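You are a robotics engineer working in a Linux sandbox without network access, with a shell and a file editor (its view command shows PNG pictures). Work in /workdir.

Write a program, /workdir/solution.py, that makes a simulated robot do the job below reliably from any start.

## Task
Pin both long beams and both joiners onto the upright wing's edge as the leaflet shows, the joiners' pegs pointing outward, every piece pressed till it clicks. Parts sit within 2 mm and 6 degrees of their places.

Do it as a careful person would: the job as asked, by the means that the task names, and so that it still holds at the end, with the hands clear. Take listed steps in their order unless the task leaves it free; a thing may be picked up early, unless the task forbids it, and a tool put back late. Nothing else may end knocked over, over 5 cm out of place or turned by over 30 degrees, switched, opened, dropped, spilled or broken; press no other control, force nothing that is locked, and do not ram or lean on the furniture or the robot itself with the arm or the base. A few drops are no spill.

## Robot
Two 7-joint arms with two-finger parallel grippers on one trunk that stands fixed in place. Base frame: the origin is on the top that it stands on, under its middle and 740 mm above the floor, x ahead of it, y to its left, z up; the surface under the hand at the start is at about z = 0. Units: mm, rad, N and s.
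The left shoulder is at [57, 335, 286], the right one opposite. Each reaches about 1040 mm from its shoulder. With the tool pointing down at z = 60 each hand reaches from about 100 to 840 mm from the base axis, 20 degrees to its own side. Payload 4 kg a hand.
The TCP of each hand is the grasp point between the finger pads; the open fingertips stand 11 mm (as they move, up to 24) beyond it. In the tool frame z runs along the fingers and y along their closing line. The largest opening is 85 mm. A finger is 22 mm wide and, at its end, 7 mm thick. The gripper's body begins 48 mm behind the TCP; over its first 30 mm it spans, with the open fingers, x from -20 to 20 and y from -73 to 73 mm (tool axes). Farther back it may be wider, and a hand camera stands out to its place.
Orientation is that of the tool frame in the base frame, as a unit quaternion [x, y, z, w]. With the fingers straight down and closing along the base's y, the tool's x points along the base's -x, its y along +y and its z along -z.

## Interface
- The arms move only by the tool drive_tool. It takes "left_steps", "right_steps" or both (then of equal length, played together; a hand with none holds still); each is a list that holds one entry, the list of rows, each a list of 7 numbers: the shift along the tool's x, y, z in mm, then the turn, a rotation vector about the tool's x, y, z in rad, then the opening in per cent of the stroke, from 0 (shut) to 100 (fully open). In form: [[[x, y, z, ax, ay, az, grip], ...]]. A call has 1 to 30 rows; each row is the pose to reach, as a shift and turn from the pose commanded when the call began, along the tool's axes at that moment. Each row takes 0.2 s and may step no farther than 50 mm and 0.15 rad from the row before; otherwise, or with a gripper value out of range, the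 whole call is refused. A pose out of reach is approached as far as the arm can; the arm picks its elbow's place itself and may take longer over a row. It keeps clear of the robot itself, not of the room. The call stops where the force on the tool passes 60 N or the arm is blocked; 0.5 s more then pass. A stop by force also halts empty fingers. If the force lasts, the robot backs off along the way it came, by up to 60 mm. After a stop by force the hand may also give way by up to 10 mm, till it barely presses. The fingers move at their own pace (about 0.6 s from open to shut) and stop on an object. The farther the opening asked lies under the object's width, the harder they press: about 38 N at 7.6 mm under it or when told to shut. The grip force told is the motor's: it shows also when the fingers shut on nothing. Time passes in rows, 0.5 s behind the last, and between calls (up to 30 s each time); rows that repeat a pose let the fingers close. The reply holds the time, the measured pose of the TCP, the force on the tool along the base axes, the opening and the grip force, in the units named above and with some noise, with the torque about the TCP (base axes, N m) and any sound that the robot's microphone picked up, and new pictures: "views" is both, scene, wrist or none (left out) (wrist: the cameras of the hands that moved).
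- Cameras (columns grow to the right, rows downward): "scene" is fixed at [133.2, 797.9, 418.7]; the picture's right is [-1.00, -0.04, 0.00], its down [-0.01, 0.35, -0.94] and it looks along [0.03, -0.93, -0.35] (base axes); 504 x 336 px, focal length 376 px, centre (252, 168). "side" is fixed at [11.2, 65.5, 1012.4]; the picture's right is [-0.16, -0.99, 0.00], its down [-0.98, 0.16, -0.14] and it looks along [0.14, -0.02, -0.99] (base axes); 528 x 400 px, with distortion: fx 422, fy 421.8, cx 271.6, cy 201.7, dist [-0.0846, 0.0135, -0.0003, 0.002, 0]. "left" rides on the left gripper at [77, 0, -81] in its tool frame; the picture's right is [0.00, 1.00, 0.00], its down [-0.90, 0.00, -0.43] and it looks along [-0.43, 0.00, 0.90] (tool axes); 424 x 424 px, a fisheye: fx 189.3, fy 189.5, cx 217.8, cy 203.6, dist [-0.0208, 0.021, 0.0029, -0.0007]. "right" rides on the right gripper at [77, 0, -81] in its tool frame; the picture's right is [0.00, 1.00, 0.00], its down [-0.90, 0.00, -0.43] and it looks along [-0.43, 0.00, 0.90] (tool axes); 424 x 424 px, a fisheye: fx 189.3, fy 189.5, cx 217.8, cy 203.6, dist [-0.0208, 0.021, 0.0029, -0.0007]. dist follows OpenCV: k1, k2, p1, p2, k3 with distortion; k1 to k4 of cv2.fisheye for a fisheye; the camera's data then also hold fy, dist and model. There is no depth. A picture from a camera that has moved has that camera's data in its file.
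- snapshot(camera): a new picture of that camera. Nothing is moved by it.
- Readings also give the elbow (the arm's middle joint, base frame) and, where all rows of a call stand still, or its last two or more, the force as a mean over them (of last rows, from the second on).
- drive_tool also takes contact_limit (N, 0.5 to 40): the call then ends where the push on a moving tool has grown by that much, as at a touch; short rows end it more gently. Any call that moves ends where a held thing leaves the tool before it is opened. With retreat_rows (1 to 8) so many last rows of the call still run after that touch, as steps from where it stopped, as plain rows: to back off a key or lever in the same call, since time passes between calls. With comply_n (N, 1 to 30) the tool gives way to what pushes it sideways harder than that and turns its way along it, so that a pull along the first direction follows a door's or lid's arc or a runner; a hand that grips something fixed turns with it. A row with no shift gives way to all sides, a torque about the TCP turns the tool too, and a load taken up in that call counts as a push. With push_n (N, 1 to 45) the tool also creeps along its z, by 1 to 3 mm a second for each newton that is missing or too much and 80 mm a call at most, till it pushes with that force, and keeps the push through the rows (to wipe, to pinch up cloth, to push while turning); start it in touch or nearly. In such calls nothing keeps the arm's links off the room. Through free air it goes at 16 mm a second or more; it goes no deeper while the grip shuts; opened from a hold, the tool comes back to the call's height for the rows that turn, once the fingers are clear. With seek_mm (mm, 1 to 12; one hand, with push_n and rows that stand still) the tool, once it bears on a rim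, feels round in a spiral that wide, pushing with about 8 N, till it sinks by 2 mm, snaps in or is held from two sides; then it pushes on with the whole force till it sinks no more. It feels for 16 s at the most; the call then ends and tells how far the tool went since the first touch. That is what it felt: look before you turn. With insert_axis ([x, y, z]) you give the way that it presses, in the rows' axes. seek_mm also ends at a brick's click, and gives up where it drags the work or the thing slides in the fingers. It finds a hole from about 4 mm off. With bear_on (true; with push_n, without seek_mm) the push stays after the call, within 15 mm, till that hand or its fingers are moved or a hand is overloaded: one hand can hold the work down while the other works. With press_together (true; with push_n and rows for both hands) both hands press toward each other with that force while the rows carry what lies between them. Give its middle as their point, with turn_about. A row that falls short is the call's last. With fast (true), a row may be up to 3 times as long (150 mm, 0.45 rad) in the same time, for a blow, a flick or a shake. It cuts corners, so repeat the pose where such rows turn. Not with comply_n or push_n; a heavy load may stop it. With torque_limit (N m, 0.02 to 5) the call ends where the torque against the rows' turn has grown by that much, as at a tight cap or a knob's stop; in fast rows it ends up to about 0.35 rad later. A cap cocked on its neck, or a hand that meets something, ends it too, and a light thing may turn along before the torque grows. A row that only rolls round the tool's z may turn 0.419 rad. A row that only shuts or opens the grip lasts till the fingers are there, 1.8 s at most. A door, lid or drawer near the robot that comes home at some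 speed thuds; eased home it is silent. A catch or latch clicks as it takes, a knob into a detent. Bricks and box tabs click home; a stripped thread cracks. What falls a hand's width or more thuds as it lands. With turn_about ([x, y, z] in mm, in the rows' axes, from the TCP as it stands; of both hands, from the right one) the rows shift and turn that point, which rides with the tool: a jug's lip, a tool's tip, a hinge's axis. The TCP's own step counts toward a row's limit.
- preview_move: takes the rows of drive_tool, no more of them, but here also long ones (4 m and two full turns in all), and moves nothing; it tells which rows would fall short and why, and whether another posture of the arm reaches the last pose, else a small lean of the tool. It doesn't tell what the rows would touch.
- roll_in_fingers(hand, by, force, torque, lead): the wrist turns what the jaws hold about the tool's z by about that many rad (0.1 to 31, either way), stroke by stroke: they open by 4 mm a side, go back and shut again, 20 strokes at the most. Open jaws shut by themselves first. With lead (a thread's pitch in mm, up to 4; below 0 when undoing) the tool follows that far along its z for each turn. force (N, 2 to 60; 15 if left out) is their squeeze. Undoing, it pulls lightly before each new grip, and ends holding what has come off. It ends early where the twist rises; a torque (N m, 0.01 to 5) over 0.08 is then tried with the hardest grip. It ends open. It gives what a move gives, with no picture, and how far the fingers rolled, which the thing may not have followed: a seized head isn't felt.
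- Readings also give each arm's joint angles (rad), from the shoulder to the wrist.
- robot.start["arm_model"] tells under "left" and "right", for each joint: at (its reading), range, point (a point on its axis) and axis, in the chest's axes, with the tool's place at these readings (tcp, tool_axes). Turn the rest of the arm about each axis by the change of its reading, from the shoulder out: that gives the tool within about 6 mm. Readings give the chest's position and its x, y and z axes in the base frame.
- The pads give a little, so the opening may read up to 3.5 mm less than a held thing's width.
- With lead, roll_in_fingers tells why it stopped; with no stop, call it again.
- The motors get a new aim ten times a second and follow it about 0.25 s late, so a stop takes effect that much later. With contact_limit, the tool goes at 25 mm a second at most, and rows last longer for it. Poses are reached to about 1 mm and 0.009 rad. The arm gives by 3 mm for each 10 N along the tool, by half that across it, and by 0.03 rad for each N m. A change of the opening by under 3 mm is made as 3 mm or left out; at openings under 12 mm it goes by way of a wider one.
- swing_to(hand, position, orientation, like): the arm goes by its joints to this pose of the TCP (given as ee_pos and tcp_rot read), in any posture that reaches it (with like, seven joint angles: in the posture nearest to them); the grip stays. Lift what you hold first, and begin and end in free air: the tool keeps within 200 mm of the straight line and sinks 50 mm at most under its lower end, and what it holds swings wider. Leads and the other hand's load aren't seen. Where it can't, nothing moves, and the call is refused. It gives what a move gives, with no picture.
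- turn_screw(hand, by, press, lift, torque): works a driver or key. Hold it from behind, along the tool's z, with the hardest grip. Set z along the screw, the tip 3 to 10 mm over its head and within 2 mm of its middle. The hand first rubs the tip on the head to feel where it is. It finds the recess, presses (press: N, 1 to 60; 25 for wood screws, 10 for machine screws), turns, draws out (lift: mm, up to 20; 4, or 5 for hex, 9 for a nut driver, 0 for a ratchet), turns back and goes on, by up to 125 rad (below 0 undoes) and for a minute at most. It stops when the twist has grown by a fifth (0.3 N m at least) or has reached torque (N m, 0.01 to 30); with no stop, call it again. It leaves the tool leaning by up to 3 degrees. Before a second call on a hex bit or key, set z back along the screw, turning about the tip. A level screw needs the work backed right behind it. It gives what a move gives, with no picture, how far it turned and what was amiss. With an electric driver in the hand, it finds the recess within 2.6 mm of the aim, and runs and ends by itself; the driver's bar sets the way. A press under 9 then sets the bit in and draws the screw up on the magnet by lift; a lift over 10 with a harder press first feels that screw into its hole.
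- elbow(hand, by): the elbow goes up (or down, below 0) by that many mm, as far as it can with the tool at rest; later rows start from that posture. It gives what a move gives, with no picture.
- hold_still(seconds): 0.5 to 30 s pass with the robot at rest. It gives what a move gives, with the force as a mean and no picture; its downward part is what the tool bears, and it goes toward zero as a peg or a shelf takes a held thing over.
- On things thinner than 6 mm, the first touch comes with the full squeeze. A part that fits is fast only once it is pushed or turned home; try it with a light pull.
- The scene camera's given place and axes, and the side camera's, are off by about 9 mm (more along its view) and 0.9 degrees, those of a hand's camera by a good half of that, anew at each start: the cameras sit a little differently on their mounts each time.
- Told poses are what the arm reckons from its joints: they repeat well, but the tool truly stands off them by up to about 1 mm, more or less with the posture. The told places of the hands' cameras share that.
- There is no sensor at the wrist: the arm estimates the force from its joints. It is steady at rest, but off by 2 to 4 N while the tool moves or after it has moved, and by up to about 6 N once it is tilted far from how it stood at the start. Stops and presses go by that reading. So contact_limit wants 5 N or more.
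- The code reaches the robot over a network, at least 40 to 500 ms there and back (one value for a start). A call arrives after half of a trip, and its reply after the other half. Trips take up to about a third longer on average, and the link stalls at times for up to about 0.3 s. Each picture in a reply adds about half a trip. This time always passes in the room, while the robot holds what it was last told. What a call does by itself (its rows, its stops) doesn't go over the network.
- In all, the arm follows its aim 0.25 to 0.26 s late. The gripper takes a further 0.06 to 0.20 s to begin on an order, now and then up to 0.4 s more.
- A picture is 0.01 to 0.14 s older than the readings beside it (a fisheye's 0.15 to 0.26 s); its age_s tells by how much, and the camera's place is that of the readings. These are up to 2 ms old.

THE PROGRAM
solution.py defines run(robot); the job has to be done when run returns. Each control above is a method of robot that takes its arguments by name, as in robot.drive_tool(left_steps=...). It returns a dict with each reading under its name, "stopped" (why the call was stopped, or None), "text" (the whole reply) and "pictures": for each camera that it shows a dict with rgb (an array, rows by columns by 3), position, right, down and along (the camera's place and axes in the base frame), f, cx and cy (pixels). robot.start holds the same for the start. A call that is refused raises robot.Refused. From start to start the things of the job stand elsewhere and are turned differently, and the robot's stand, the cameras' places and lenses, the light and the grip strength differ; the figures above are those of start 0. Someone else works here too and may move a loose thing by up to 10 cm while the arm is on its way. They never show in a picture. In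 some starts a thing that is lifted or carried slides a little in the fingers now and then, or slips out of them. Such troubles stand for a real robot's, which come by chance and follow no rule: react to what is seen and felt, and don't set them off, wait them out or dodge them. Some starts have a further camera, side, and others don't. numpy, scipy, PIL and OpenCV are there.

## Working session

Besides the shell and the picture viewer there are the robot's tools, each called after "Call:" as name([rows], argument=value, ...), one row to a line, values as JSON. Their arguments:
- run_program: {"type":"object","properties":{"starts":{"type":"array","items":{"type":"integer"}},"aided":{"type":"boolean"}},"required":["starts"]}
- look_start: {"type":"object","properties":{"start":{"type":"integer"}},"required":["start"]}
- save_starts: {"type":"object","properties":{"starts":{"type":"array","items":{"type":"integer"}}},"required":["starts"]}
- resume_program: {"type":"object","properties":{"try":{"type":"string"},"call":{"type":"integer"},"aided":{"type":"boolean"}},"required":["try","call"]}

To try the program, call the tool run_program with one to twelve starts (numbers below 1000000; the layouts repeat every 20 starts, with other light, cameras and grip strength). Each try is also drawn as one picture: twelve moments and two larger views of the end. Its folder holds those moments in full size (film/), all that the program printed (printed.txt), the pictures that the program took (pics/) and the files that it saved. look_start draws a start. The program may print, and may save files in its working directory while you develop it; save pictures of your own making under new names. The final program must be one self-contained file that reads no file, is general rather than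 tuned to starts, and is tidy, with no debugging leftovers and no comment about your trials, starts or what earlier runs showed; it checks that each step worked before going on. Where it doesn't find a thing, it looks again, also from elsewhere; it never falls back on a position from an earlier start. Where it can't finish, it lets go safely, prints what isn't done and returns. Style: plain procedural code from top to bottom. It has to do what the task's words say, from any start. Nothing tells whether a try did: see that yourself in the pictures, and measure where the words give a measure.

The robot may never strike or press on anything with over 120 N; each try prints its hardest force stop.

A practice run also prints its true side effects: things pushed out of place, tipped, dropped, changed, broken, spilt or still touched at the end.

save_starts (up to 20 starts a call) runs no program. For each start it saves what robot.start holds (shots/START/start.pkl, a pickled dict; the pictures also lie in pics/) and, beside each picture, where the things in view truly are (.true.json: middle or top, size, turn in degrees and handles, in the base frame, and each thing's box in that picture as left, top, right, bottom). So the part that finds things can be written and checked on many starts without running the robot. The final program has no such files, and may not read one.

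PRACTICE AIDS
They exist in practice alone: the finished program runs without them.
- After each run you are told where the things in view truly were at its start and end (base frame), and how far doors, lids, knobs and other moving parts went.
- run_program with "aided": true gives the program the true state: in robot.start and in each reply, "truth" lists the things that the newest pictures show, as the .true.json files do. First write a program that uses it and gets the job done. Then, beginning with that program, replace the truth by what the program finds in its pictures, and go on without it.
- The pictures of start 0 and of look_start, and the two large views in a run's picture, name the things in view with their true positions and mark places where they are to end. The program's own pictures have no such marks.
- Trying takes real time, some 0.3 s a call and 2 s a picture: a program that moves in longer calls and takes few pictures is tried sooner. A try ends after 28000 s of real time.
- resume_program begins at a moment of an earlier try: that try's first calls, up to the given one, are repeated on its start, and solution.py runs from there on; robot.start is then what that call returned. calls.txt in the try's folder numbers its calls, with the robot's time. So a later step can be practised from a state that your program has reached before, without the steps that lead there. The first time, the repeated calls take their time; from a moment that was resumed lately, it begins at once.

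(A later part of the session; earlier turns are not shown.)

```bash
cd /workdir && cat src/p2.py src/p3.py
```

```text
# ---------------------------------------------------------------- cameras

CAMERA = np.array([77., 0., -81.5])     # a hand's camera in its tool frame


def view_of(picture, mount):
    """A picture with its camera's place and axes, corrected by the mount's measured error."""
    R = np.column_stack([picture['right'], picture['down'], picture['along']])
    return dict(picture, R=R @ turn(mount[3:]), p=picture['position'] + R @ mount[:3])


def wait(seconds):
    note(S['robot'].hold_still(seconds=seconds))


def look(hand):
    """A picture from the hand's camera once the arm has settled, placed by the tool's own reading."""
    wait(1.)
    p, R = pose(hand)
    reply = S['robot'].snapshot(camera=hand)
    S['truth'] = reply.get('truth', [])
    return view_of(dict(reply['pictures'][hand], position=p + R @ CAMERA, opening=width(hand), tool=(p, R)), S['mount'][hand])


def seen_from(view, origin, axes):
    """The view in other axes."""
    return dict(view, p=axes.T @ (view['p'] - origin), R=axes.T @ view['R'])


def project(view, P):
    d = (P - view['p']) @ view['R']
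    r = np.hypot(d[..., 0], d[..., 1]) + 1e-9
    t = np.arctan2(r, d[..., 2])
    scale = t * np.polyval([*view['dist'][::-1], 1], t * t) / r
    return d[..., :2] * scale[..., None] * [view['f'], view['fy']] + [view['cx'], view['cy']]


def rays(view, pixels):
    u = (np.asarray(pixels, float) - [view['cx'], view['cy']]) / [view['f'], view['fy']]
    r = np.linalg.norm(u, axis=-1, keepdims=True) + 1e-9
    table = np.linspace(0, 1.5, 600)
    t = np.interp(r, table * np.polyval([*view['dist'][::-1], 1], table * table), table)
    return np.concatenate([u / r * np.sin(t), np.cos(t)], -1) @ view['R'].T


def on_level(view, pixels, z):
    d = rays(view, pixels)
    return view['p'] + d * (z - view['p'][2]) / np.minimum(d[..., 2:], -1e-3)


def clear_part(opening):
    """The pixels of a hand camera that show neither the lens's rim nor the own fingers."""
    row, col = np.mgrid[:424, :424]
    return (np.hypot(col - 212, row - 212) < 198) & (row < 222 + np.maximum(0, np.abs(col - 214) - 60 - opening) * 0.5)


def resample(view, P, image=None):
    q = project(view, P).astype(np.float32)
    return cv2.remap(view['rgb'] if image is None else image, q[..., 0], q[..., 1], cv2.INTER_CUBIC if image is None else cv2.INTER_LINEAR)


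def track(first, other, corners):
    """Where the corners of the first view lie in the other one; NaN where they are lost."""
    grid = np.dstack(np.meshgrid(np.arange(424), np.arange(424)))
    rough = lambda pixels: first['p'] + 300 * rays(first, pixels)
    grey = lambda rgb: cv2.cvtColor(rgb, cv2.COLOR_RGB2GRAY).astype(np.float32)
    flat = lambda g: np.clip(128 + 150 * (g - cv2.GaussianBlur(g, (0, 0), 6)) / (cv2.GaussianBlur(g, (0, 0), 6) + 30), 0, 255).astype(np.uint8)
    a, b = flat(grey(first['rgb'])), flat(grey(resample(other, rough(grid))))
    options = dict(winSize=(11, 11), maxLevel=2, criteria=(3, 40, 0.005))
    there, found, _ = cv2.calcOpticalFlowPyrLK(a, b, corners, None, **options)
    back, refound, _ = cv2.calcOpticalFlowPyrLK(b, a, there, None, **options)
    pixels = project(other, rough(there))
    col, row = np.clip(np.round(pixels), 0, 423).astype(int).T
    good = (found & refound).ravel().astype(bool) & (np.linalg.norm(back - corners, axis=1) < 0.2) & clear_part(85)[row, col]
    for i in np.flatnonzero(good):
        patches = [cv2.getRectSubPix(image, (11, 11), tuple(map(float, at[i]))) for image, at in ((a, corners), (b, there))]
        good[i] = cv2.matchTemplate(*patches, cv2.TM_CCOEFF_NORMED)[0, 0] > 0.9
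    pixels[~good] = np.nan
    return pixels


def fit_mount(pictures):
    """Bundle adjustment: the shift and turn of the camera on its mount that make these pictures agree."""
    views = [view_of(picture, np.zeros(6)) for picture in pictures]
    pixels, owner = [], []
    for i, first in enumerate(views):
        grey = cv2.cvtColor(first['rgb'], cv2.COLOR_RGB2GRAY)
        corners = cv2.goodFeaturesToTrack(grey, 200, 0.005, 6, mask=clear_part(85).astype(np.uint8), blockSize=5)[:, 0]
        pixels.append([np.nan * corners if other is first else track(first, other, corners) for other in views])
        owner.append(np.c_[np.full(len(corners), i), rays(first, corners) @ first['R']])
    pixels, owner = np.concatenate(pixels, 1), np.concatenate(owner)
    seen, anchor, ray = ~np.isnan(pixels[..., 0]), owner[:, 0].astype(int), owner[:, 1:]
    pixels = np.nan_to_num(pixels)

    def misses(mount, nearness):
        fitted = [view_of(picture, mount) for picture in pictures]
        p, R = (np.array([view[key] for view in fitted])[anchor] for key in 'pR')
        points = p + np.einsum('nij,nj->ni', R, ray) * 300 / nearness[:, None]
        return np.array([project(view, points) for view in fitted]) - pixels

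    mount, nearness = np.zeros(6), np.ones(len(ray))
    size = np.array([5, 5, 5, .008, .008, .008])
    for scale in np.geomspace(10, 0.3, 25):
        miss = misses(mount, nearness)
        w = seen / (1 + (miss ** 2).sum(2) / scale ** 2) ** 2
        J = np.stack([(misses(mount + d, nearness) - miss) * 1e3 for d in np.diag(size * 1e-3)], -1)
        K = (misses(mount, nearness + 1e-4) - miss) * 1e4
        KK = np.einsum('vn,vnk,vnk->n', w, K, K) + 0.1
        KJ, Km = np.einsum('vn,vnk,vnki->ni', w, K, J), np.einsum('vn,vnk,vnk->n', w, K, miss)
        A = np.einsum('vn,vnki,vnkj->ij', w, J, J) - (KJ / KK[:, None]).T @ KJ + np.eye(6)
        b = np.einsum('vn,vnki,vnk->i', w, J, miss) - KJ.T @ (Km / KK) + mount / size
        step = -np.linalg.solve(A, b)
        mount, nearness = mount + step * size, np.clip(nearness - (Km + KJ @ step) / KK, 0.03, 6)
    return mount


def calibrate(hand):
    """Measures how the hand's camera sits on its mount. Gives the views taken on the way."""
    sign = 1 if hand == 'left' else -1
    pictures = []
    for side, pitch, roll, offset in ((-90, 0, 0, (20, -25, 0)), (-90, 20, 15, (-15, 10, 15)), (-40, 25, -15, (25, 20, 10)),
                                      (0, 0, 0, (0, 0, -10)), (0, -15, 20, (-25, -30, 0)), (40, 25, 10, (20, 35, 15)),
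                                      (90, 20, -15, (-20, 15, 10)), (90, 0, 0, (25, -20, 0))):
        R = facing(sign * (side - 60), pitch, sign * roll)
        travel(hand, (np.array([245., -50, 260]) + offset) * [1, sign, 1] - R @ CAMERA, R, 85)
        pictures.append(look(hand))
    S['mount'][hand] = fit_mount(pictures)
    views = [view_of(picture, S['mount'][hand]) for picture in pictures]
    S['eye'][hand] = seen_from(views[-1], *views[-1]['tool'])['p']
    return views


# ---------------------------------------------------------------- finding things of known shape

WING_TOP = 102.
PITCH = 8.                  # from hole to hole, and the height of a beam or joiner
WING_HOLES = [*range(0, 7), *range(11, 18)]


def darkness(rgb):
    return -np.log(rgb.mean(-1) + 25)


def blueness(rgb):
    return np.log((rgb[..., 2] + 20) / (rgb[..., 0] + 20))


def coolness(rgb):
    return -np.log(rgb[..., 0] + 25)


def redness(rgb):
    return (rgb[..., 0] - rgb[..., 1]) / (rgb[..., 1].mean() + 30)


def level_picture(views, centre, half, res):
    """The mean of the views as seen from above on the level of `centre`, the points shown, and which are seen."""
    x, y = (np.arange(-round(h / res), round(h / res) + 1) * res for h in half)
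    P = centre + np.stack(np.broadcast_arrays(x[:, None], y[None], 0.), -1)
    seen = np.array([resample(view, P, clear_part(view['opening']).astype(np.float32)) > 0.99 for view in views])
    total = sum(resample(view, P) * s[..., None].astype(np.float32) for view, s in zip(views, seen))
    return (total / np.maximum(seen.sum(0), 1)[..., None]).astype(np.float32), P, seen.any(0)


def match(views, shade, pattern, size, centre, reach, yaws, res):
    """Where, within `reach` of `centre` and on its level, the pattern fits best: its origin, its yaw and the correlation.

    pattern(a, b) gives the expected shade and its weight at a mm along and b mm across; `size` bounds a and b."""
    half = np.max([np.abs([heading(yaw)[:2], heading(yaw + 90)[:2]]).T @ size for yaw in yaws], 0)
    half, reach = np.ceil(half / res) * res, np.ceil(np.ones(2) * reach / res) * res
    rgb, P, seen = level_picture(views, centre, half + reach, res)
    image, seen = shade(rgb), seen.astype(np.float32)
    image = ((image - image.mean()) * seen).astype(np.float32)
    x, y = (np.arange(-round(h / res), round(h / res) + 1) * res for h in half)
    best = centre, yaws[0], -1.
    for yaw in yaws:
        c, s = heading(yaw)[:2]
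        value, weight = (np.float32(m) for m in pattern(x[:, None] * c + y * s, y * c - x[:, None] * s))
        value = cv2.GaussianBlur(value, (0, 0), max(0.7, 0.4 / res))
        value -= (value * weight).sum() / weight.sum()
        summed = lambda picture, power: cv2.matchTemplate(picture, weight * value ** power, cv2.TM_CCORR)
        count, mean = summed(seen, 0) + 1e-3, summed(image, 0)
        spread = np.maximum(summed(image ** 2, 0) - mean ** 2 / count, 0) + count * 0.03 ** 2
        score = (summed(image, 1) - mean * summed(seen, 1) / count) / np.sqrt(spread * (weight * value ** 2).sum())
        i, j = np.unravel_index(score.argmax(), score.shape)
        if score[i, j] > best[2]:
            best = centre + [i * res - reach[0], j * res - reach[1], 0], yaw, score[i, j]
    return best


def about(yaw, spread, step):
    return yaw + np.arange(-spread, spread + step / 2, step)


def hole_row(holes, middle, mirrored=()):
    """The pattern of a row of holes with small triangles between them, about hole number `middle`."""
    def pattern(a, b):
        k = a / PITCH + middle
        near, gap = np.round(k), np.floor(k)
        r = np.hypot((k - near) * PITCH, b)
        side = np.where((gap % 2 == 0) != np.isin(gap, mirrored), b, -b)
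        triangle = (side < 3.1) & (np.abs(k - gap - 0.5) * PITCH < (side - 1) * 0.65)
        triangle &= np.isin(gap, holes) & np.isin(gap + 1, holes)
        return 0.5 * (r < 2.4) + 0.25 * (r < 3.1) + triangle, np.isin(near, holes) & (np.abs(b) < 3.5)
    return pattern


def beam_top(a, b):
    beyond = np.hypot(np.maximum(np.abs(a) - 56, 0), b) > 3.7
    return np.where(beyond, 0.4, hole_row(range(15), 7)(a, b)[0]), (np.abs(a) < 72) & (np.abs(b) < 3.5)


def joiner_top(a, b):
    r = np.hypot(a, b)
    return (r > 2.3) & ((r < 3.8) | (a > 0) & (a < 12) & (np.abs(b) < 2.4)), (a > -6) & (a < 14.5) & (np.abs(b) < 6)


def bar(length, breadth, margin):
    return lambda a, b: (np.hypot(np.maximum(np.abs(a) - (length - breadth) / 2, 0), b) < breadth / 2,
                         (np.abs(a) < length / 2 + margin) & (np.abs(b) < breadth / 2 + margin))


def leaflet_foot(a, b):
    return (np.abs(a) < 210) & (b > 0), (np.abs(a) < 250) & (np.abs(b) < 20)


def rack_holes(a, b):
    holes = [(-51, -24), (-17, -24), (17, -24), (51, -24), (-25, 24), (25, 24)]
    return np.min([np.hypot(a - x, b - y) for x, y in holes], 0) < 2.5, (np.abs(np.abs(b) - 24) < 4.5) & (np.abs(a) < 60)


# ---------------------------------------------------------------- what stands on the table

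BLOCKS = {      # each block: its middle along and across the thing, half its length and breadth, its top
    'wing': [(4.5, 0, 116.5, 38.5, 14), (4.5, 0, 113, 25, 38), (4.5, 0, 92, 5, 119)],
    'pin tray': [(0, 0, 85, 60, 5), (0, 58.5, 85, 1.5, 9), (0, -58.5, 85, 1.5, 9), (83.5, 0, 1.5, 60, 9),
                 (-83.5, 0, 1.5, 60, 9), (0, 24, 62, 5, 19), (0, -24, 62, 5, 19)],
    'beam tray': [(0, 0, 95, 75, 6)]}
AROUND_TRAY = [(0, 82, 130, 25, 9), (0, -82, 130, 25, 9), (107, 0, 25, 100, 9), (-107, 0, 25, 100, 9)]
COLUMNS = [(57, 335, 62), (57, -335, 62), (0, 0, 50)]       # the robot's own: x, y, radius


def local(place, P):
    """Points in the axes of a thing that stands at this place: along and across."""
    origin, yaw = place
    return (P - origin) @ heading(yaw), (P - origin) @ heading(yaw + 90)


def blocks(P):
    """For each block of the things found so far: how far these points lie beside it, and its top."""
    for place, parts in [(S['place'][name], BLOCKS[name]) for name in BLOCKS if name in S['place']] + S['loose']:
        a, b = local(place, P)
        for a0, b0, length, breadth, top in parts:
            yield np.maximum(np.abs(a - a0) - length, np.abs(b - b0) - breadth), top


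def clearance(P):
    """How far each point is, sideways, from the nearest thing that rises above it."""
    z = P[..., 2]
    a, b = local(S['place']['leaflet'], P)
    gap = np.where(z < 0, -99, np.where(z < 280, np.maximum(np.abs(a) - 218, 0.5 * z - 0.87 * b - 10), 999))
    for x, y, radius in COLUMNS:
        gap = np.minimum(gap, np.hypot(P[..., 0] - x, P[..., 1] - y) - radius)
    for beside, top in blocks(P):
        gap = np.where(z < top, np.minimum(gap, beside), gap)
    return gap


def ground(P):
    """The height of what lies under these points."""
    return np.max([top * (beside < 0) for beside, top in blocks(P)], 0)


def in_sight(eye, P):
    """Whether nothing stands between the eye and each of these points."""
    return clearance(P[..., None, :] + np.geomspace(0.02, 1, 40)[:, None] * (eye - P)[..., None, :]).min(-1) > -0.5


# ---------------------------------------------------------------- moving among them

def finger_points(opening, shut):
    """Points around the ends of the fingers and the way that they sweep as they close to `shut`."""
    points = []
    for up, thickness in ((0, 7), (3.5, 9.2), (7, 11.5), (14, 12.5), (32, 13)):
        across = np.linspace(shut / 2, opening / 2 + thickness, 5)
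        rim = [(x, y) for x in np.linspace(-11, 11, 9) for y in across[[0, -1]]] + [(x, y) for x in (-11, 11) for y in across[1:-1]]
        points += [(x, side * y, TIP - up) for x, y in rim for side in (1, -1)]
    return np.array(points)


def body_points(opening):
    """Points around the gripper's links, its body, the wrist and the camera."""
    points = [(x, y, z) for z, half in ((-20, 27), (-48, 42)) for x in (-20, 0, 20) for y in np.linspace(-1, 1, 9) * (half + opening / 2.7)]
    for z, radius in ((-75, 42), (-105, 45), (-140, 50), (-180, 55), (-230, 58), (-290, 58), (-340, 58)):
        points += [radius * heading(a) + UP * z for a in range(0, 360, 20)]
    points += [CAMERA + (x, y, z) for x in (-20, 0, 20) for y in (-18, 0, 18) for z in (-25, 18)]
    return np.array(points, float)


def is_free(points, p, R, margin):
    return clearance(p + points @ R.T - UP * margin).min() > margin


def hand_points(hand, opening=None):
    """The outline of a hand with what it holds."""
    opening = max(width(hand), opening or 0)
    return np.r_[finger_points(opening, 0)[::3], body_points(opening), S['load'][hand] if holds(hand) else NO_LOAD]


def go(hand, p, R, opening=None):
    """Up, across and down to a pose, as high as the things in between make it needful. Tells whether it arrived."""
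    p, (p0, R0), points = np.asarray(p, float), S['aim'][hand], hand_points(hand, opening)
    for height in (0, 65, 110, 190, 260, 350):
        a, b = np.maximum(p0, [-np.inf, -np.inf, height]), np.maximum(p, [-np.inf, -np.inf, height])
        poses = way(hand, a, R0, b, R)
        if all(is_free(points, at, axes, 5) for at, axes in [(a, R0)] + poses):
            break
    else:
        return False
    if a[2] > p0[2] and not move(hand, a):
        return False
    return travel(hand, b, R, opening) and (b[2] == p[2] or travel(hand, p, R))


def look_at(hand, target, offset, pitch=0., side=None, opening=None):
    """A view of the target from `offset` (toward the camera's side, aside, up), with the hand turned as there is room."""
    side = azimuth(S['aim'][hand][1][:, 0]) if side is None else side
    points, tries = hand_points(hand, opening), 0
    for higher in (0, 30, 70):
        for turned in side + np.array(sorted(range(-165, 181, 15), key=abs)):
            R = facing(turned, pitch)
            eye = target + offset[0] * heading(turned) + offset[1] * heading(turned + 90) + (offset[2] + higher) * UP
            p = eye - R @ S['eye'][hand]
            if tries < 4 and is_free(points, p, R, 6) and posture(hand, p, R) is not None:
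                tries += 1
                if go(hand, p, R, opening):
                    return look(hand)
    return None


def overviews(hand, first, opening=None):
    """Views from above: at the places given first, then all over the table, the nearest first."""
    rest = [np.array([x, y, 0.]) for x in (150, 330) for y in range(-340, 341, 170)]
    for place in first + sorted(rest, key=lambda place: np.linalg.norm(place - first[0])):
        view = look_at(hand, place * [1, 1, 0], (0, 0, 230), side=azimuth(place - S['arm'][hand]['point'][1]), opening=opening)
        if view is not None:
            yield view


def step_aside(hand):
    """Takes the hand out of the other one's way."""
    if np.abs(joints(hand) - PARK).max() > 0.3:
        p, R = S['aim'][hand]
        move(hand, [p[0], p[1], max(p[2], 120)])
        side = azimuth(R[:, 0])
        for place in (p, (p + forward(hand, READY)[0]) / 2, forward(hand, READY)[0]):
            if go(hand, [place[0], place[1], 360], facing(side)):
                break
        if not swing(hand, PARK):
            raise Trouble('the %s arm cannot get out of the way' % hand)


def call(hand):
    """Makes this the hand that works over the table."""
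    step_aside(HANDS[hand == 'left'])
    if np.abs(joints(hand) - PARK).max() < 0.3 and not swing(hand, READY + [0, 0, 0, 0, 0, 0, 1.5 if hand == 'left' else -1.5]):
        raise Trouble('the %s arm cannot get to the work' % hand)
```

```bash
cd /workdir && cat src/p4.py
```

```text
# ---------------------------------------------------------------- seeing pins

LENGTH = {'long': 24., 'short': 16.}
STANDS_OUT = {'long': 11., 'short': 6.}      # of the right hand's fingers
RADIUS = 2.4
PIXELS = np.dstack(np.meshgrid(np.arange(424), np.arange(424)))


def pin_shade(view, distance):
    """Two pictures in one: how much each pixel stands out from the ground as a pin would, and how blue it is."""
    rgb = view['rgb'].astype(np.float32)
    span = 2 * int(5.5 * view['f'] / distance) + 3
    around = cv2.morphologyEx(cv2.GaussianBlur(rgb[..., 0] + 5, (0, 0), 0.8), cv2.MORPH_CLOSE,
                              cv2.getStructuringElement(cv2.MORPH_ELLIPSE, (span, span)))
    blue = blueness(rgb)
    return np.dstack([np.maximum(1 - (rgb[..., 0] + 5) / around, np.minimum(1.5 * blue - 0.3, 0.75)), blue])


def spot_pins(view):
    """What may be pins lying within sight: for each its contrast, its kind and its rough place."""
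    shade = pin_shade(view, view['p'][2])
    P = on_level(view, PIXELS, 5.)
    area = np.abs(np.cross(np.gradient(P, axis=0), np.gradient(P, axis=1))[..., 2])
    sight = clear_part(view['opening']) & (np.linalg.norm(P - view['p'], axis=-1) < 1.45 * view['p'][2])
    spots = []
    for kind, coloured in (('long', shade[..., 1] > 0.4), ('short', shade[..., 1] <= 0.25)):
        count, labels = cv2.connectedComponents(((shade[..., 0] > 0.42) & coloured & sight).astype(np.uint8))
        for label in range(1, count):
            blob = labels == label
            if 25 < area[blob].sum() < 400:
                middle = P[blob].mean(0)
                if in_sight(view['p'], on_level(view, PIXELS[blob].mean(0), 11.)):
                    spots.append((np.percentile(shade[blob][:, 0], 75), kind, middle))
    return spots


def correlation(a, b):
    return np.mean((a - a.mean()) * (b - b.mean())) / (a.std() * b.std() + 1e-6)


def beside_axis(view, d, middle, axis):
    """For rays d from the camera: how far they pass beside the axis, where along it, and the cosine between them."""
    normal = np.cross(d, axis)
    sine2 = (normal ** 2).sum(-1)
    offset = view['p'] - middle
    return normal @ offset / np.sqrt(sine2), (offset @ axis - (d @ offset) * (d @ axis)) / sine2, d @ axis


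def fit_cylinder(views, shades, length, middle, axis, firmness):
    """Fits the outline of a pin, starting from this middle and axis, which weigh as much as `firmness` says.

    Gives the middle, the axis and the correlation with the pictures."""
    patches = []
    for view, shade in zip(views, shades):
        d = rays(view, PIXELS)
        across, along, _ = beside_axis(view, d, middle, axis)
        inside = (np.abs(across) < 6) & (np.abs(along) < length / 2 + 4) & clear_part(view['opening'])
        inside[inside] = in_sight(view['p'], on_level(view, PIXELS[inside], max(middle[2] + 1, 6)))
        patches.append((view, d[inside], shade[inside]))
    if sum(len(d) for _, d, _ in patches) < 100 * len(views):
        return middle, axis, 0.

    def drawn(x):
        outlines = []
        for view, d, _ in patches:
            across, along, cosine = beside_axis(view, d, middle + x[:3], unit(axis + x[3:] / 10))
            end = (length / 2 - np.abs(along)) * np.sqrt(np.maximum(1 - cosine ** 2, 0)) + np.abs(cosine) * np.sqrt(np.maximum(RADIUS ** 2 - across ** 2, 0))
            outlines.append(expit((RADIUS - np.abs(across)) / 0.35) * expit(end / 0.35))
        return np.concatenate(outlines)

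    seen = np.concatenate([shade for _, _, shade in patches])
    x = least_squares(lambda x: np.r_[drawn(x) - seen, x * firmness], np.zeros(6), loss='soft_l1', f_scale=0.25).x
    return middle + x[:3], unit(axis + x[3:] / 10), correlation(drawn(x), seen)


def pin_cover(shade, kind):
    """How much of each pixel a pin of this kind covers."""
    colour = np.clip((shade[..., 1] + 0.2) / 0.4 if kind == 'long' else (0.7 - shade[..., 1]) / 0.4, 0, 1)
    return np.clip((shade[..., 0] - 0.1) / 0.65, 0, 1) * colour


def fit_pin(views, kind, near):
    """The pin of this kind that lies near that place: its middle, its axis and how well it fits."""
    covers = [pin_cover(pin_shade(view, np.linalg.norm(view['p'] - near)), kind) for view in views]
    marked = [dict(view, rgb=np.dstack([cover] * 3)) for view, cover in zip(views, covers)]
    middle, yaw, _ = match(marked, lambda m: m[..., 0], bar(LENGTH[kind], 4.8, 3), (15, 6), near, 9, np.arange(0, 180, 10), 0.5)
    axis = heading(yaw)
    for _ in range(2):
        middle, axis, score = fit_cylinder(views, covers, LENGTH[kind], middle, axis, 0.02)
    return middle, axis, score


def collar_side(view, middle, axis):
    """By how many mm the long pin's outline bulges more on the side that the axis points to than on the other."""
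    cover = np.clip(blueness(view['rgb'].astype(np.float32)) / 0.5, 0, 1)
    for _ in range(2):
        middle, axis, score = fit_cylinder([view], [cover], 24., middle, axis, 0.5)
    along, across = np.arange(-80, 81) * 0.1, np.arange(91) * 0.05
    outline = 0.
    for outward in np.array([[1], [-1]]) * unit(np.cross(axis, view['p'] - middle)):
        red = resample(view, middle + along[:, None, None] * axis + across[:, None] * outward, np.log(view['rgb'][..., 0] + np.float32(40)))
        slope = np.maximum(np.gradient(cv2.GaussianBlur(red, (0, 0), 1.5), axis=1), 0)
        edge = 36 + np.median(slope, 0)[36:66].argmax()
        band = slope[:, edge - 10:edge + 22] ** 2 + 1e-9
        outline = outline + band @ across[:32] / band.sum(1)
    bell = lambda at, size: np.exp(-0.5 * ((along - at) / size) ** 2) / size / np.sqrt(2 * np.pi) / 10
    bulge = lambda at: max(outline @ (bell(at + d, 0.4) - bell(at + d, 1.3)) for d in (-0.6, -0.3, 0, 0.3, 0.6))
    return np.clip(bulge(4) - bulge(-4), -0.25, 0.25) * (score > 0.8)
```

```bash
cd /workdir && cat src/p5.py
```

```text
# ---------------------------------------------------------------- looking over the table

def find_wing(views):
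    """Finds the leaflet and the wing, the latter roughly in these views and then closely."""
    S['place']['leaflet'] = match(views, blueness, leaflet_foot, (250, 20), np.array([430, 0, 8.]), (130, 260), about(-90, 45, 1.5), 3.)[:2]
    for attempt in range(3):
        middle, yaw, _ = match(views, blueness, bar(183, 9, 10), (102, 15), np.array([240, 0, WING_TOP]), (150, 250), about(-90, 45, 2), 1.5)
        S['place']['wing'] = middle - 4 * heading(yaw), yaw
        close = [look_at('left', middle + along * heading(yaw), (0, 0, 115), side=yaw) for along in (-48, 40)]
        close = [view for view in close if view]
        if close:
            middle, yaw, score = match(close, darkness, hole_row(WING_HOLES, 8.5, range(7)), (73, 4), S['place']['wing'][0], (8, 12), about(yaw, 3, 0.25), 0.25)
            dbg('wing', middle, yaw, score)
            if score > 0.5:
                S['place']['wing'] = middle, yaw
                return
        del S['place']['wing']
        views = [view for view, _ in zip(overviews('left', [np.array([250., 100 * attempt - 50, 0])]), range(4))]
    raise Trouble('the wing is not to be found')


def find_pin_tray(views):
    """Finds the pin tray in these views, near its last place or else near the first camera."""
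    if 'pin tray' in S['place']:
        middle, yaw = S['place']['pin tray']
        middle, yaw, score = match(views, darkness, rack_holes, (61, 29), middle, 8, about(yaw, 4, 0.5), 0.5)
    if 'pin tray' not in S['place'] or score < 0.6:
        middle, yaw, score = match(views, darkness, rack_holes, (61, 29), views[0]['p'] * [1, 1, 0] + 19 * UP, 130, about(-90, 180, 3), 1.)
    if score > 0.6:
        S['place']['pin tray'] = match(views, darkness, rack_holes, (61, 29), middle, 1.5, about(yaw, 2, 0.2), 0.2)[:2]
    dbg('tray', S['place'].get('pin tray'), score)


def footprint(kind, middle, axis):
    """Points under a pin, just above what it lies on."""
    return np.r_[middle[:2], ground(middle) + 1] + np.linspace(-0.5, 0.5, 13)[:, None] * LENGTH[kind] * axis * [1, 1, 0]


def measure_pin(hand, kind, near):
    """Looks closely at a pin from three sides. Gives its middle and axis, or None if there is no such pin."""
    near = near * [1, 1, 0] + 5 * UP
    for attempt in range(2):
        views = [look_at(hand, near, offset, opening=12) for offset in ((-20, -28, 132), (36, 0, 132), (-20, 28, 132))]
        views = [view for view in views if view]
        if len(views) < 2:
            return None
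        middle, axis, score = fit_pin(views, kind, near)
        dbg('pin', kind, middle.round(1), axis.round(2), round(score, 2), [t[1:] for t in truth('pin', -9) if np.linalg.norm(t[1] - middle) < 6])
        if score > 0.72 and -2 < middle[2] < 50:
            break
        again = [place for _, sort, place in spot_pins(views[-1]) if sort == kind and 3 < np.linalg.norm(place - near) < 110]
        if attempt or not again:
            return None
        near = min(again, key=lambda place: np.linalg.norm(place - near))
    floor = ground(middle)
    gap = clearance(footprint(kind, middle, axis)).min()
    if abs(axis[2]) < (0.45 if gap > 3 else 0.3 if gap > -0.7 else 0.13) and abs(middle[2] - floor - 2.8) < 2.5:
        middle, axis = np.r_[middle[:2], floor + 2.8], unit(axis * [1, 1, 0])
    others = [(sort, *fit_pin(views, sort, place)) for _, sort, place in spot_pins(views[1]) if 5 < np.linalg.norm(place - middle) < 45]
    S['loose'] = [((at, azimuth(along)), [(0, 0, LENGTH[sort] / 2, 2.6, at[2] + 3)]) for sort, at, along, score in others
                  if score > 0.85 and np.linalg.norm(at - middle) > 4.5]
    if floor == 5:      # in the tray: keeps the fingers from reaching over its rim
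        S['loose'].append((S['place']['pin tray'], AROUND_TRAY))
    return middle, axis


def toward_long_end(hand, middle, axis):
    """The axis of a long pin, pointing from the collar to the farther end."""
    evidence = 0.
    for count, side in enumerate(azimuth(axis) + np.array([90, 70, -90, -70, 40])):
        view = look_at(hand, middle, (29, 0, 44), -45, side if count != 1 else azimuth(S['aim'][hand][1][:, 0]) + 20)
        if view:
            evidence += collar_side(view, middle, axis)
            dbg('collar', round(evidence, 3), np.linalg.norm(view['p'] - middle).round())
            S.setdefault('collars', []).append((view, middle, axis))
        if count and abs(evidence) > 0.3:
            break
    return -axis if evidence > 0 else axis


# ---------------------------------------------------------------- gripping pins

def risks(kind, middle, axis, R, places, opening):
    """For a grip at each of these places: how likely it is to meet something or to miss the pin."""
    length, slant = LENGTH[kind], abs(axis @ R[:, 1])
    spread = length * slant + 2 * RADIUS * np.sqrt(max(0, 1 - slant ** 2))
    gap = clearance(places[:, None] + finger_points(opening, spread) @ R.T - 0.3 * UP).min(1)
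    pin = (middle + np.array([-1, 0, 1])[:, None] * axis * (length / 2 if slant > 0.2 else length / 2 - 7.2) - places[:, None]) @ R
    cover = np.minimum(11 - np.abs(pin[..., 0]), TIP + 0.8 - pin[..., 2]).min(1)
    play = (opening - spread) / 2 - np.abs(pin[:, 1, 1])
    return np.exp(-np.clip([gap, play, cover], -9, 9) / 0.6)


def end_grips(kind, middle, axes):
    """Upright grips that take in the collar and leave one end standing out for the other hand."""
    for axis in axes:
        R = facing(azimuth(axis))
        p = (middle - axis * (11 + STANDS_OUT[kind] - LENGTH[kind] / 2)) * [1, 1, 0] + (ground(middle) + TIP + 0.4) * UP
        places = p + np.array([0, 0.7, -0.7, 1.4, -1.4])[:, None] * R[:, 1]
        risk = risks(kind, middle, axis, R, places, 12.)[:2].sum(0) + 9 * (abs(axis[2]) > 0.1)
        yield risk.min(), places[risk.argmin()], R, 12.


def any_grips(kind, middle, axis, pitch):
    """The best grip for each heading of the hand at this pitch, across the pin, on its ends or aslant."""
    sides = [*(azimuth(axis) + np.arange(0, 180, 10)), *(S['place'].get('pin tray', (0, 0))[1] + np.array([0, 90]))]
    for side in sides + [side + 180 for side in sides]:
        R = facing(side, pitch)
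        slant = abs(axis @ R[:, 1])
        opening = max(12., LENGTH[kind] * slant + 2 * RADIUS * np.sqrt(max(0, 1 - slant ** 2)) + 6)
        corner = R @ [-11 * np.sign(pitch), 0, TIP]
        reach = np.arange(-18, 18.5, 1.) if pitch == 0 else np.arange(-16, 16.5, 2.)
        places = np.array([middle * [1, 1, 0] + (floor + 0.4) * UP - corner + x * heading(side) + y * R[:, 1]
                           for floor in (0, 5, 9, 14, 19, 38) if middle[2] - 9 < floor < middle[2] + 1 for x in reach for y in (0, 1.5, -1.5)])
        if len(places):
            risk = risks(kind, middle, axis, R, places, opening).sum(0)
            awkward = 0.1 * slant + 1.2 * slant ** 2 * (1 - slant ** 2) + abs(pitch) / 400
            yield risk.min() + awkward, places[risk.argmin()], R, opening


def usable(hand, grips, worst, failed):
    """Those of the grips that the arm can take, the safest first. Grips like the failed ones count as risky."""
    grips = [(risk + sum(np.exp(20 * (abs(R[:, 1] @ Q[:, 1]) - 1)) for Q in failed), p, R, opening) for risk, p, R, opening in grips]
    for risk, p, R, opening in sorted(grips, key=lambda grip: grip[0]):
        if risk < worst and is_free(body_points(opening), p, R, 6) and all(posture(hand, p + UP * z, R) is not None for z in (0, 50)):
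            dbg('grip risk %.2f side %.0f pitch %.0f open %.0f' % (risk, azimuth(R[:, 0]), np.degrees(np.arcsin(R[2, 0])), opening), p.round(1))
            yield p, R, opening


def loose_grips(hand, kind, middle, axis, failed, allowed):
    grips = []
    for pitches, worst in (((0,), 0.2), ((20, -20), 0.35), ((40, -40), allowed)):
        grips += [grip for pitch in pitches for grip in any_grips(kind, middle, axis, pitch)]
        yield from usable(hand, grips, worst, failed)


def approach(hand, grips):
    """Goes to just above the first of these grips that it can get to, and gives that one."""
    for p, R, opening in islice(grips, 5):
        if go(hand, p + 28 * UP, R, opening) and travel(hand, p + 16 * UP, R):
            return p, R
    return None


def lower(hand, depth, step=1.5, limit=6):
    """Lowers the tool by this much or until it touches. Tells whether it touched."""
    return not shift(hand, -depth * UP, step=step, rest=0, contact_limit=limit)


def feel_down(hand):
    """From 16 mm above where a surface should be, down to it. Tells whether the hand touched."""
    wait(0.5)
    return lower(hand, 12, 4) or lower(hand, 9)


def grip_at(hand, kind, p, R):
    """Feels down to the surface under a grip, shuts the fingers just above it, and lifts if they hold a pin alone."""
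    touched = feel_down(hand)
    height = pose(hand)[0][2]
    dbg('touch', touched, (pose(hand)[0] - p).round(1))
    if height < p[2] + 1.3:
        move(hand, np.r_[p[:2], height + 0.5 if touched else p[2]], R)
        set_fingers(hand, 0)
        if not (3.8 < width(hand) < 7.2 or 10.6 < width(hand) < LENGTH[kind] + 1.5):
            dbg('odd width', width(hand))
            set_fingers(hand, width(hand) + 4)
    move(hand, p + 32 * UP, R, step=8)
    retake_aim(hand)
    dbg('width', width(hand))
    return holds(hand)


def roll_out(hand, kind, middle, axis):
    """Rolls a cornered pin toward open ground under the shut fingertips."""
    under, grips = footprint(kind, middle, axis), []
    merit = lambda way: sum(min(clearance(under + far * way).min(), 11) for far in (3, 6, 10))
    for side in range(0, 360, 15):
        R = facing(side)
        for back in (5, 0, -4):
            p = middle - back * heading(side) + (TIP + 2.6) * UP
            gap = min(clearance(p + far * heading(side) + finger_points(0, 0) @ R.T).min() for far in (0, 9, 18))
            risk = np.exp(-gap / 0.6) + (33 - merit(heading(side))) / 20 - back / 40
            grips += [(risk, p, R, 0.), (risk, p, facing(side + 180), 0.)]
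    grip = approach(hand, usable(hand, grips, 3, []))
    if grip and feel_down(hand):
        p, R = grip
        way = max((R[:, 0], -R[:, 0]), key=merit)
        start = np.r_[p[:2], pose(hand)[0][2] - 0.9]
        dbg('roll', way.round(2), (start - p).round(1))
        move(hand, start)
        move(hand, start + way * (18 - max(0, (p - middle) @ way) * 2), step=2)
    if grip:
        shift(hand, 30 * UP, step=4)
        retake_aim(hand)
    return grip is not None


def lay_down(hand, pitch):
    """Lays what the hand holds on a bare part of the table. Gives the place of the fingertips there."""
    here, side = pose(hand)[0], azimuth(pose(hand)[1][:, 0])
    spots = np.array([(x, y, 1.) for x in range(120, 480, 15) for y in range(-420, 421, 15)])
    reach = np.linalg.norm((spots - S['arm']['right']['point'][1])[:, :2], axis=1)
    merit = np.minimum(np.minimum(clearance(spots), clearance(spots + 85 * UP) - 60), 60)
    merit -= 0.04 * np.linalg.norm(spots - here, axis=1) + 99 * (np.abs(reach - 480) > 160)
    for place in S['seen']:
        merit -= np.maximum(0, 60 - np.linalg.norm(spots - place, axis=1))
    for spot in spots[np.argsort(-merit)[:200:4]]:
        for turned in sorted(range(-150, 181, 30), key=abs):
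            R = facing(side + turned, pitch)
            p = spot - R @ [0, 0, TIP] + UP * (11 * abs(R[2, 0]) - 1)
            if is_free(body_points(30), p, R, 8) and posture(hand, p, R) is not None and go(hand, p + 40 * UP, R):
                if not lower(hand, 20, 5):
                    lower(hand, 23)
                shift(hand, 1.2 * UP)
                set_fingers(hand, width(hand) + 6)
                move(hand, p + 40 * UP, step=8)
                retake_aim(hand)
                S['seen'].append(spot)
                return spot
    raise Trouble('there is no room to lay a part down')


def take_pin(kind, near):
    """Takes the pin lying there by the end that is to go in, first moving it to where that can be done."""
    failed, rolled = [], False
    for attempt in range(9):
        pin = measure_pin('right', kind, near)
        if pin is None:
            return False
        near, axis = pin
        axes = [axis, -axis]
        if kind == 'long' and any(usable('right', end_grips(kind, near, axes), 0.3, failed)):
            axes = [toward_long_end('right', near, axis)]
        final = approach('right', usable('right', end_grips(kind, near, axes), 0.3, failed))
        grip = final or approach('right', loose_grips('right', kind, near, axis, failed, 30 if rolled else 0.9))
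        rolled = grip is None and not rolled and roll_out('right', kind, near, axis)
        S['loose'] = []
        if grip is None or not grip_at('right', kind, *grip):
            failed = failed + [grip[1]] if grip else []
            if 'pin tray' in S['place']:
                find_pin_tray([look_at('right', S['place']['pin tray'][0], (0, 0, 150)) or look('right')])
        elif final and (kind == 'short' or width('right') > 5.4):
            return True
        else:
            along = grip[1].T @ axis
            pitch = np.degrees(np.arctan(along[2] / along[0]) if abs(axis[2]) > 0.2 and abs(along[1]) < 0.5 else np.arcsin(grip[1][2, 0]))
            near, failed = lay_down('right', np.clip(pitch, -40, 40)), []
    return False


def fetch_pin(kind):
    """Looks for a pin of this kind until the right hand has one."""
    call('right')
    wing = S['place']['wing']
    middle = S['place']['pin tray'][0] if 'pin tray' in S['place'] else wing[0] - 240 * heading(wing[1])
    tried = []
    for view in overviews('right', [middle + offset for offset in ([0, 0, 0], [70, -50, 0], [-50, -50, 0], [20, 70, 0])], 12):
        if not tried and np.linalg.norm((view['p'] - middle)[:2]) < 1 or 'pin tray' not in S['place']:
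            find_pin_tray([view])
        spots = sorted(spot_pins(view), key=lambda spot: -spot[0])
        S['seen'] = [place for _, _, place in spots]
        for contrast, sort, place in spots:
            if sort == kind and contrast > 0.52 and all(np.linalg.norm(place - other) > 8 for other in tried):
                tried.append(place)
                if take_pin(kind, place):
                    return
                break
    raise Trouble('no %s pin is to be found' % kind)
```

```bash
cd /workdir && cat src/p6.py src/p7.py
```

```text
# ---------------------------------------------------------------- passing a pin from hand to hand

def meeting_poses():
    """The right hand's pose, the left hand's axes, and its places at the right fingertips and before the right camera."""
    R = frame([-0.35, 0.707, -0.61], np.array([0.35, 0.707, 0.61]))
    Q = frame(-R[:, 0], -R[:, 1])
    for z in (75, 110, 150, 200, 280):
        for x, y in ((260, 220), (240, 260), (240, 180), (230, 300)):
            p = np.array([x, y, z]) - R @ [11, 0, 21.3]
            meet, show = p + R @ [11 + TIP, 0, 21.3], p + R @ (S['eye']['right'] + [TIP, 0, 75])
            if all(is_free(hand_points(hand, 20), at, axes, 12) and posture(hand, at, axes) is not None
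                   for hand, axes, at in (('right', R, p), ('left', Q, meet), ('left', Q, show))):
                return p, R, Q, meet, show
    raise Trouble('there is no room to pass a pin')


def bring_together(opening=None):
    """Brings the left hand before the right one's camera."""
    call('right')
    p, R, Q, meet, show = meeting_poses()
    if not (go('right', p, R) and swing('left', posture('left', show + 160 * UP, Q)) and travel('left', show, Q, opening)):
        raise Trouble('the hands cannot get together')
    return Q, meet, show


def pass_pin():
    """Gives the pin from the right hand to the left one, which feels its way up to the right fingers."""
    Q, meet, show = bring_together(14)
    S['pics'].append(look('right'))
    if holds('right'):
        travel('left', meet - 25 * Q[:, 2], Q)
        travel('left', meet - 14 * Q[:, 2], Q)
        wait(0.5)
        touched = not move('left', meet + 8 * Q[:, 2], Q, step=2, rest=0, contact_limit=5)
        dbg('meet', touched, ((pose('left')[0] - meet) @ Q).round(1))
        shift('left', -0.6 * Q[:, 2])
        set_fingers('left', 0)
        dbg('both', width('left'), width('right'))
        set_fingers('right' if 4 < width('left') < 7 else 'left', 14)
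        move('left', meet - 25 * Q[:, 2], Q, step=8)
        travel('left', show, Q)


def finger_end(a, b):
    beyond = np.hypot(np.maximum(a + 5, 0), np.maximum(np.abs(b) - 6, 0)) - 5
    return beyond < 0, (a > -14) & (np.abs(beyond) < 2.6) & (np.abs(b) > 4.5)


def pin_end(a, b):
    return (a < 0) & (np.abs(b) < RADIUS), (a > -8) & (a < 4) & (np.abs(b) < 6)


def pin_in_hand(kind):
    """Sees with the right camera how the left hand holds the pin: its tip and axis in the tool's axes, or None if that is of no use."""
    views = []
    for aside in (-6, 12):
        shift('left', aside * S['aim']['left'][1][:, 0])
        view = look('right')
        p, R = pose('left')
        views.append(seen_from(view, p, R[:, [2, 0, 1]] * [1, -1, -1]))
    S['pics'] += views
    finger, _, fit = match(views, coolness, finger_end, (14, 14), np.array([TIP, 0, 6]), (3, 6), [0.], 0.1)
    tip, yaw, score = match(views, coolness, pin_end, (8, 6), finger * [1, 1, 0] + [LENGTH[kind] - 7, 0, 0], 10, about(0, 30, 3), 0.2)
    tip, yaw, score = match(views, coolness, pin_end, (8, 6), tip, 1, about(yaw, 3, 0.5), 0.1)
    dbg('in hand', (finger - [TIP, 0, 0]).round(1)[:2], round(fit, 2), (tip - finger).round(1)[:2], yaw, round(score, 2), width('left'))
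    out, aside = (tip - finger)[:2]
    if holds('left') and score > 0.7 and out > 8.3 and abs(yaw) < 15:
        return np.array([-aside, 0, TIP + out]), np.array([-heading(yaw)[1], 0, heading(yaw)[0]])
    return None


# ---------------------------------------------------------------- beams and joiners

DEPTH = 6.5                 # the fingertips reach this far down the sides of a beam or joiner
TRAY_TOP = 20.              # the height of their tops as they lie in their tray


def match_part(kind, views, near, reach, yaws, res):
    if kind == 'beam':
        return match(views, darkness, beam_top, (72, 4), near, reach, yaws, res)
    middle, yaw, score = match(views, redness, joiner_top, (15, 6), near - 2 * UP, reach, yaws, res)
    return middle + 2 * UP, yaw, score


def take_part(hand, kind, middle, yaw, along):
    """Measures the beam or joiner lying there and takes it, `along` mm from its middle. Tells whether the hand has it."""
    view = look_at(hand, middle, (0, 0, 115), side=yaw, opening=16)
    if view is None:
        return False
    middle, yaw, score = match_part(kind, [view], middle, 20, about(yaw, 16, 1), 0.5)
    middle, yaw, score = match_part(kind, [view], middle, 1, about(yaw, 2, 0.2), 0.1)
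    dbg(kind, middle.round(1), round(yaw, 1), round(score, 2), [t for t in truth(kind, 0) if np.linalg.norm(t[1] - middle) < 12])
    R = facing(yaw)
    p = middle + along * heading(yaw) + (TIP - DEPTH) * UP
    if score < 0.6 or not (go(hand, p + 25 * UP, R, 16) and travel(hand, p + 10 * UP, R)):
        return False
    wait(0.5)
    if not lower(hand, 10, 3):
        wait(0.5)
        set_fingers(hand, 0)
    move(hand, p + 30 * UP, R, step=8)
    retake_aim(hand)
    dbg('width', width(hand))
    return width(hand) > 5


def fetch_part(hand, kind, along):
    """Looks for a beam or joiner until the hand has one."""
    call(hand)
    wing = S['place']['wing']
    middle = wing[0] + 260 * heading(wing[1])
    for view in overviews(hand, [middle + offset for offset in ([20, 0, 0], [20, 50, 0], [70, 0, 0])], 16):
        yaws = about(-90, 90, 1.5) if kind == 'beam' else about(-90, 180, 10)
        place, yaw, score = match_part(kind, [view], view['p'] * [1, 1, 0] + TRAY_TOP * UP, 130, yaws, 1.)
        dbg('rough', place.round(1), yaw, round(score, 2))
        if score > 0.5 and take_part(hand, kind, place, yaw, along):
            ends = (-60 - along, 60 - along) if kind == 'beam' else (-4, 12)
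            S['load'][hand] = np.array([(x, 0, TIP + 2) for x in np.linspace(*ends, 13)])
            return
    raise Trouble('no %s is to be found' % kind)


# ---------------------------------------------------------------- the work on the wing's edge

def hole(k, level=0):
    """The mouth of hole k on the wing's edge, or of the same hole so many beams higher."""
    middle, yaw = S['place']['wing']
    return middle + (k - 8.5) * PITCH * heading(yaw) + level * PITCH * UP


def measure_edge(hand, asides=(0,)):
    """Measures where the edge stands now, by the holes of the wing or of the topmost beam. Gives the last view."""
    level, yaw = len(S['beams']), S['place']['wing'][1]
    k = S['beams'][-1] if level else 8.5
    pattern = beam_top if level else hole_row([k for k in WING_HOLES if k not in S['pins']], 8.5, range(7))
    views = [look_at(hand, hole(k + more, level), (0, aside, 146), side=yaw) for more in (5, -5) for aside in asides]
    if None not in views:
        middle, yaw, score = match(views, darkness, pattern, (73, 4), hole(k, level), 5, about(yaw, 2, 0.5), 0.25)
        middle, yaw, score = match(views, darkness, pattern, (73, 4), middle, 0.5, about(yaw, 0.5, 0.1), 0.1)
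        dbg('edge', (middle - hole(k, level)).round(1), (middle - (k - 8.5) * PITCH * heading(yaw)).round(1), round(yaw, 1), round(score, 2))
        if score > 0.4:
            S['place']['wing'] = middle - (k - 8.5) * PITCH * heading(yaw) - level * PITCH * UP, yaw
            return views[-1]
    raise Trouble('the edge of the wing is not where it was')


SEARCH = [(0, 0), (0.9, 0), (-0.9, 0), (0, 0.8), (0, -0.8), (1.8, 0), (-1.8, 0), (0.9, 0.8), (-0.9, -0.8), (0.9, -0.8), (-0.9, 0.8)]


def push(hand, most):
    """Pushes down in small steps until something clicks or the force reaches `most`."""
    clicks = S['clicks']
    for _ in range(30):
        if S['clicks'] > clicks or force(hand)[2] > most:
            break
        shift(hand, -0.8 * UP)


def put_on(hand, p, R, free, most):
    """Brings what the hand holds home to the pose p, the last `free` mm in its hole or on its pins.

    Tells whether it went in or on; the clicks are counted apart."""
    clicks, rim = S['clicks'], p[2] + PITCH - 0.3
    rel = lambda: ((S['aim'][hand][0] - p).round(1)[2], (pose(hand)[0] - p).round(1), force(hand), width(hand))
    for offset in SEARCH:
        above = p + R[:, :2] @ offset + (free + 4) * UP
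        if not ((offset != (0, 0) or go(hand, above + 12 * UP, R)) and travel(hand, above, R) and holds(hand)):
            return False
        wait(1.)
        touched = lower(hand, free + 4)
        dbg('down', offset, touched, *rel())
        height = pose(hand)[0][2]
        if height < rim - 1.3:
            push(hand, most)
            dbg('pushed', *rel())
            if S['clicks'] > clicks or pose(hand)[0][2] < p[2] + 3:
                return True
        rim = max(rim, min(height, p[2] + PITCH + 2))
        move(hand, above, R)
    return False


def let_go(hand):
    here = pose(hand)[0]
    move(hand, np.r_[S['aim'][hand][0][:2], here[2] - 0.5])
    set_fingers(hand, width(hand) + 8)
    move(hand, here + 30 * UP, step=8)
    retake_aim(hand)


def slid(view, shade, ends):
    """How far a thing between the fingers, with these outermost points in the tool's axes, shows from where it should."""
    p, R = view['tool']
    view = seen_from(dict(view, opening=999), p, R * [1, -1, -1])
    near, far = on_level(view, project(view, np.array(ends) * [1, -1, -1]), -TIP)
    pattern = lambda a, b: (np.abs(a) < (far - near)[0] / 2, (np.abs(a) < (far - near)[0] / 2 + 5) & (np.abs(b) < 1.3))
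    middle, _, score = match([view], shade, pattern, (20, 2), (near + far) / 2, (10, 0.4), [0.], 0.2)
    dbg('slid', (middle - (near + far) / 2).round(1), round(score, 2))
    S['pics'].append(view)
    return 0


def set_pin(kind, k):
    clicks = S['clicks']
    for attempt in range(8):
        if holds('left'):
            bring_together()
        else:
            fetch_pin(kind)
            pass_pin()
        pin = pin_in_hand(kind) if holds('left') else None
        if pin is None:
            for hand in HANDS:
                if holds(hand):
                    call(hand)
                    lay_down(hand, 35 * (hand == 'left'))
            continue
        tip, axis = pin
        S['load']['left'] = tip[None]
        call('left')
        view = measure_edge('left')
        if holds('left'):
            R = facing(S['place']['wing'][1]) @ frame(axis, np.array([1., 0, 0])).T
            if put_on('left', hole(k, len(S['beams']) - 1) - R @ tip, R, 8, 18):
                break
    else:
        raise Trouble('the pin does not go in')
    let_go('left')
    if S['clicks'] == clicks: raise Trouble('no click')
    S['pins'].append(k)


def set_beam(first, grip):
    hand, clicks = 'left', S['clicks']
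    fetch_part(hand, 'beam', (grip - first - 7) * PITCH)
    view = measure_edge(hand, asides=(-15, 15))
    p, R = view['tool']
    view = seen_from(view, p, R * [1, -1, -1])
    S['pics'].append(view)
    for dz in (-4, 4, 0):
        middle, yaw, score = match_part('beam', [view], np.array([(first + 7 - grip) * PITCH, 0, DEPTH - TIP + dz]), (7, 1), [0.], 0.15)
        dbg('in hand', middle.round(1), round(yaw, 1), round(score, 2), [(R.T @ (t[1] - p)).round(1) for t in truth('beam', 125)])
    R = facing(S['place']['wing'][1])
    p = hole(first + 7, len(S['beams']) + 1) - R @ (middle * [1, 0, -1])
    if not put_on(hand, p, R, 16 if first == 0 else 8, 30): raise Trouble('not on')
    let_go(hand)
    if S['clicks'] == clicks: raise Trouble('no click')
    S['beams'].append(first + 7)


def set_joiner(k, level, turned):
    hand, clicks = 'left', S['clicks']
    fetch_part(hand, 'joiner', 0)
    slid(measure_edge(hand), redness, [(-3.7, 0, TIP - DEPTH), (12, 0, TIP)])
    dbg('in hand', [(pose(hand)[1].T @ (t[1] - pose(hand)[0])).round(1) for t in truth('joiner', 125)])
    if not put_on(hand, hole(k, level + 1) + (TIP - DEPTH) * UP, facing(S['place']['wing'][1] + turned), 16 - 8 * level, 24): raise Trouble('not on')
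    let_go(hand)
    if S['clicks'] == clicks: raise Trouble('no click')
```

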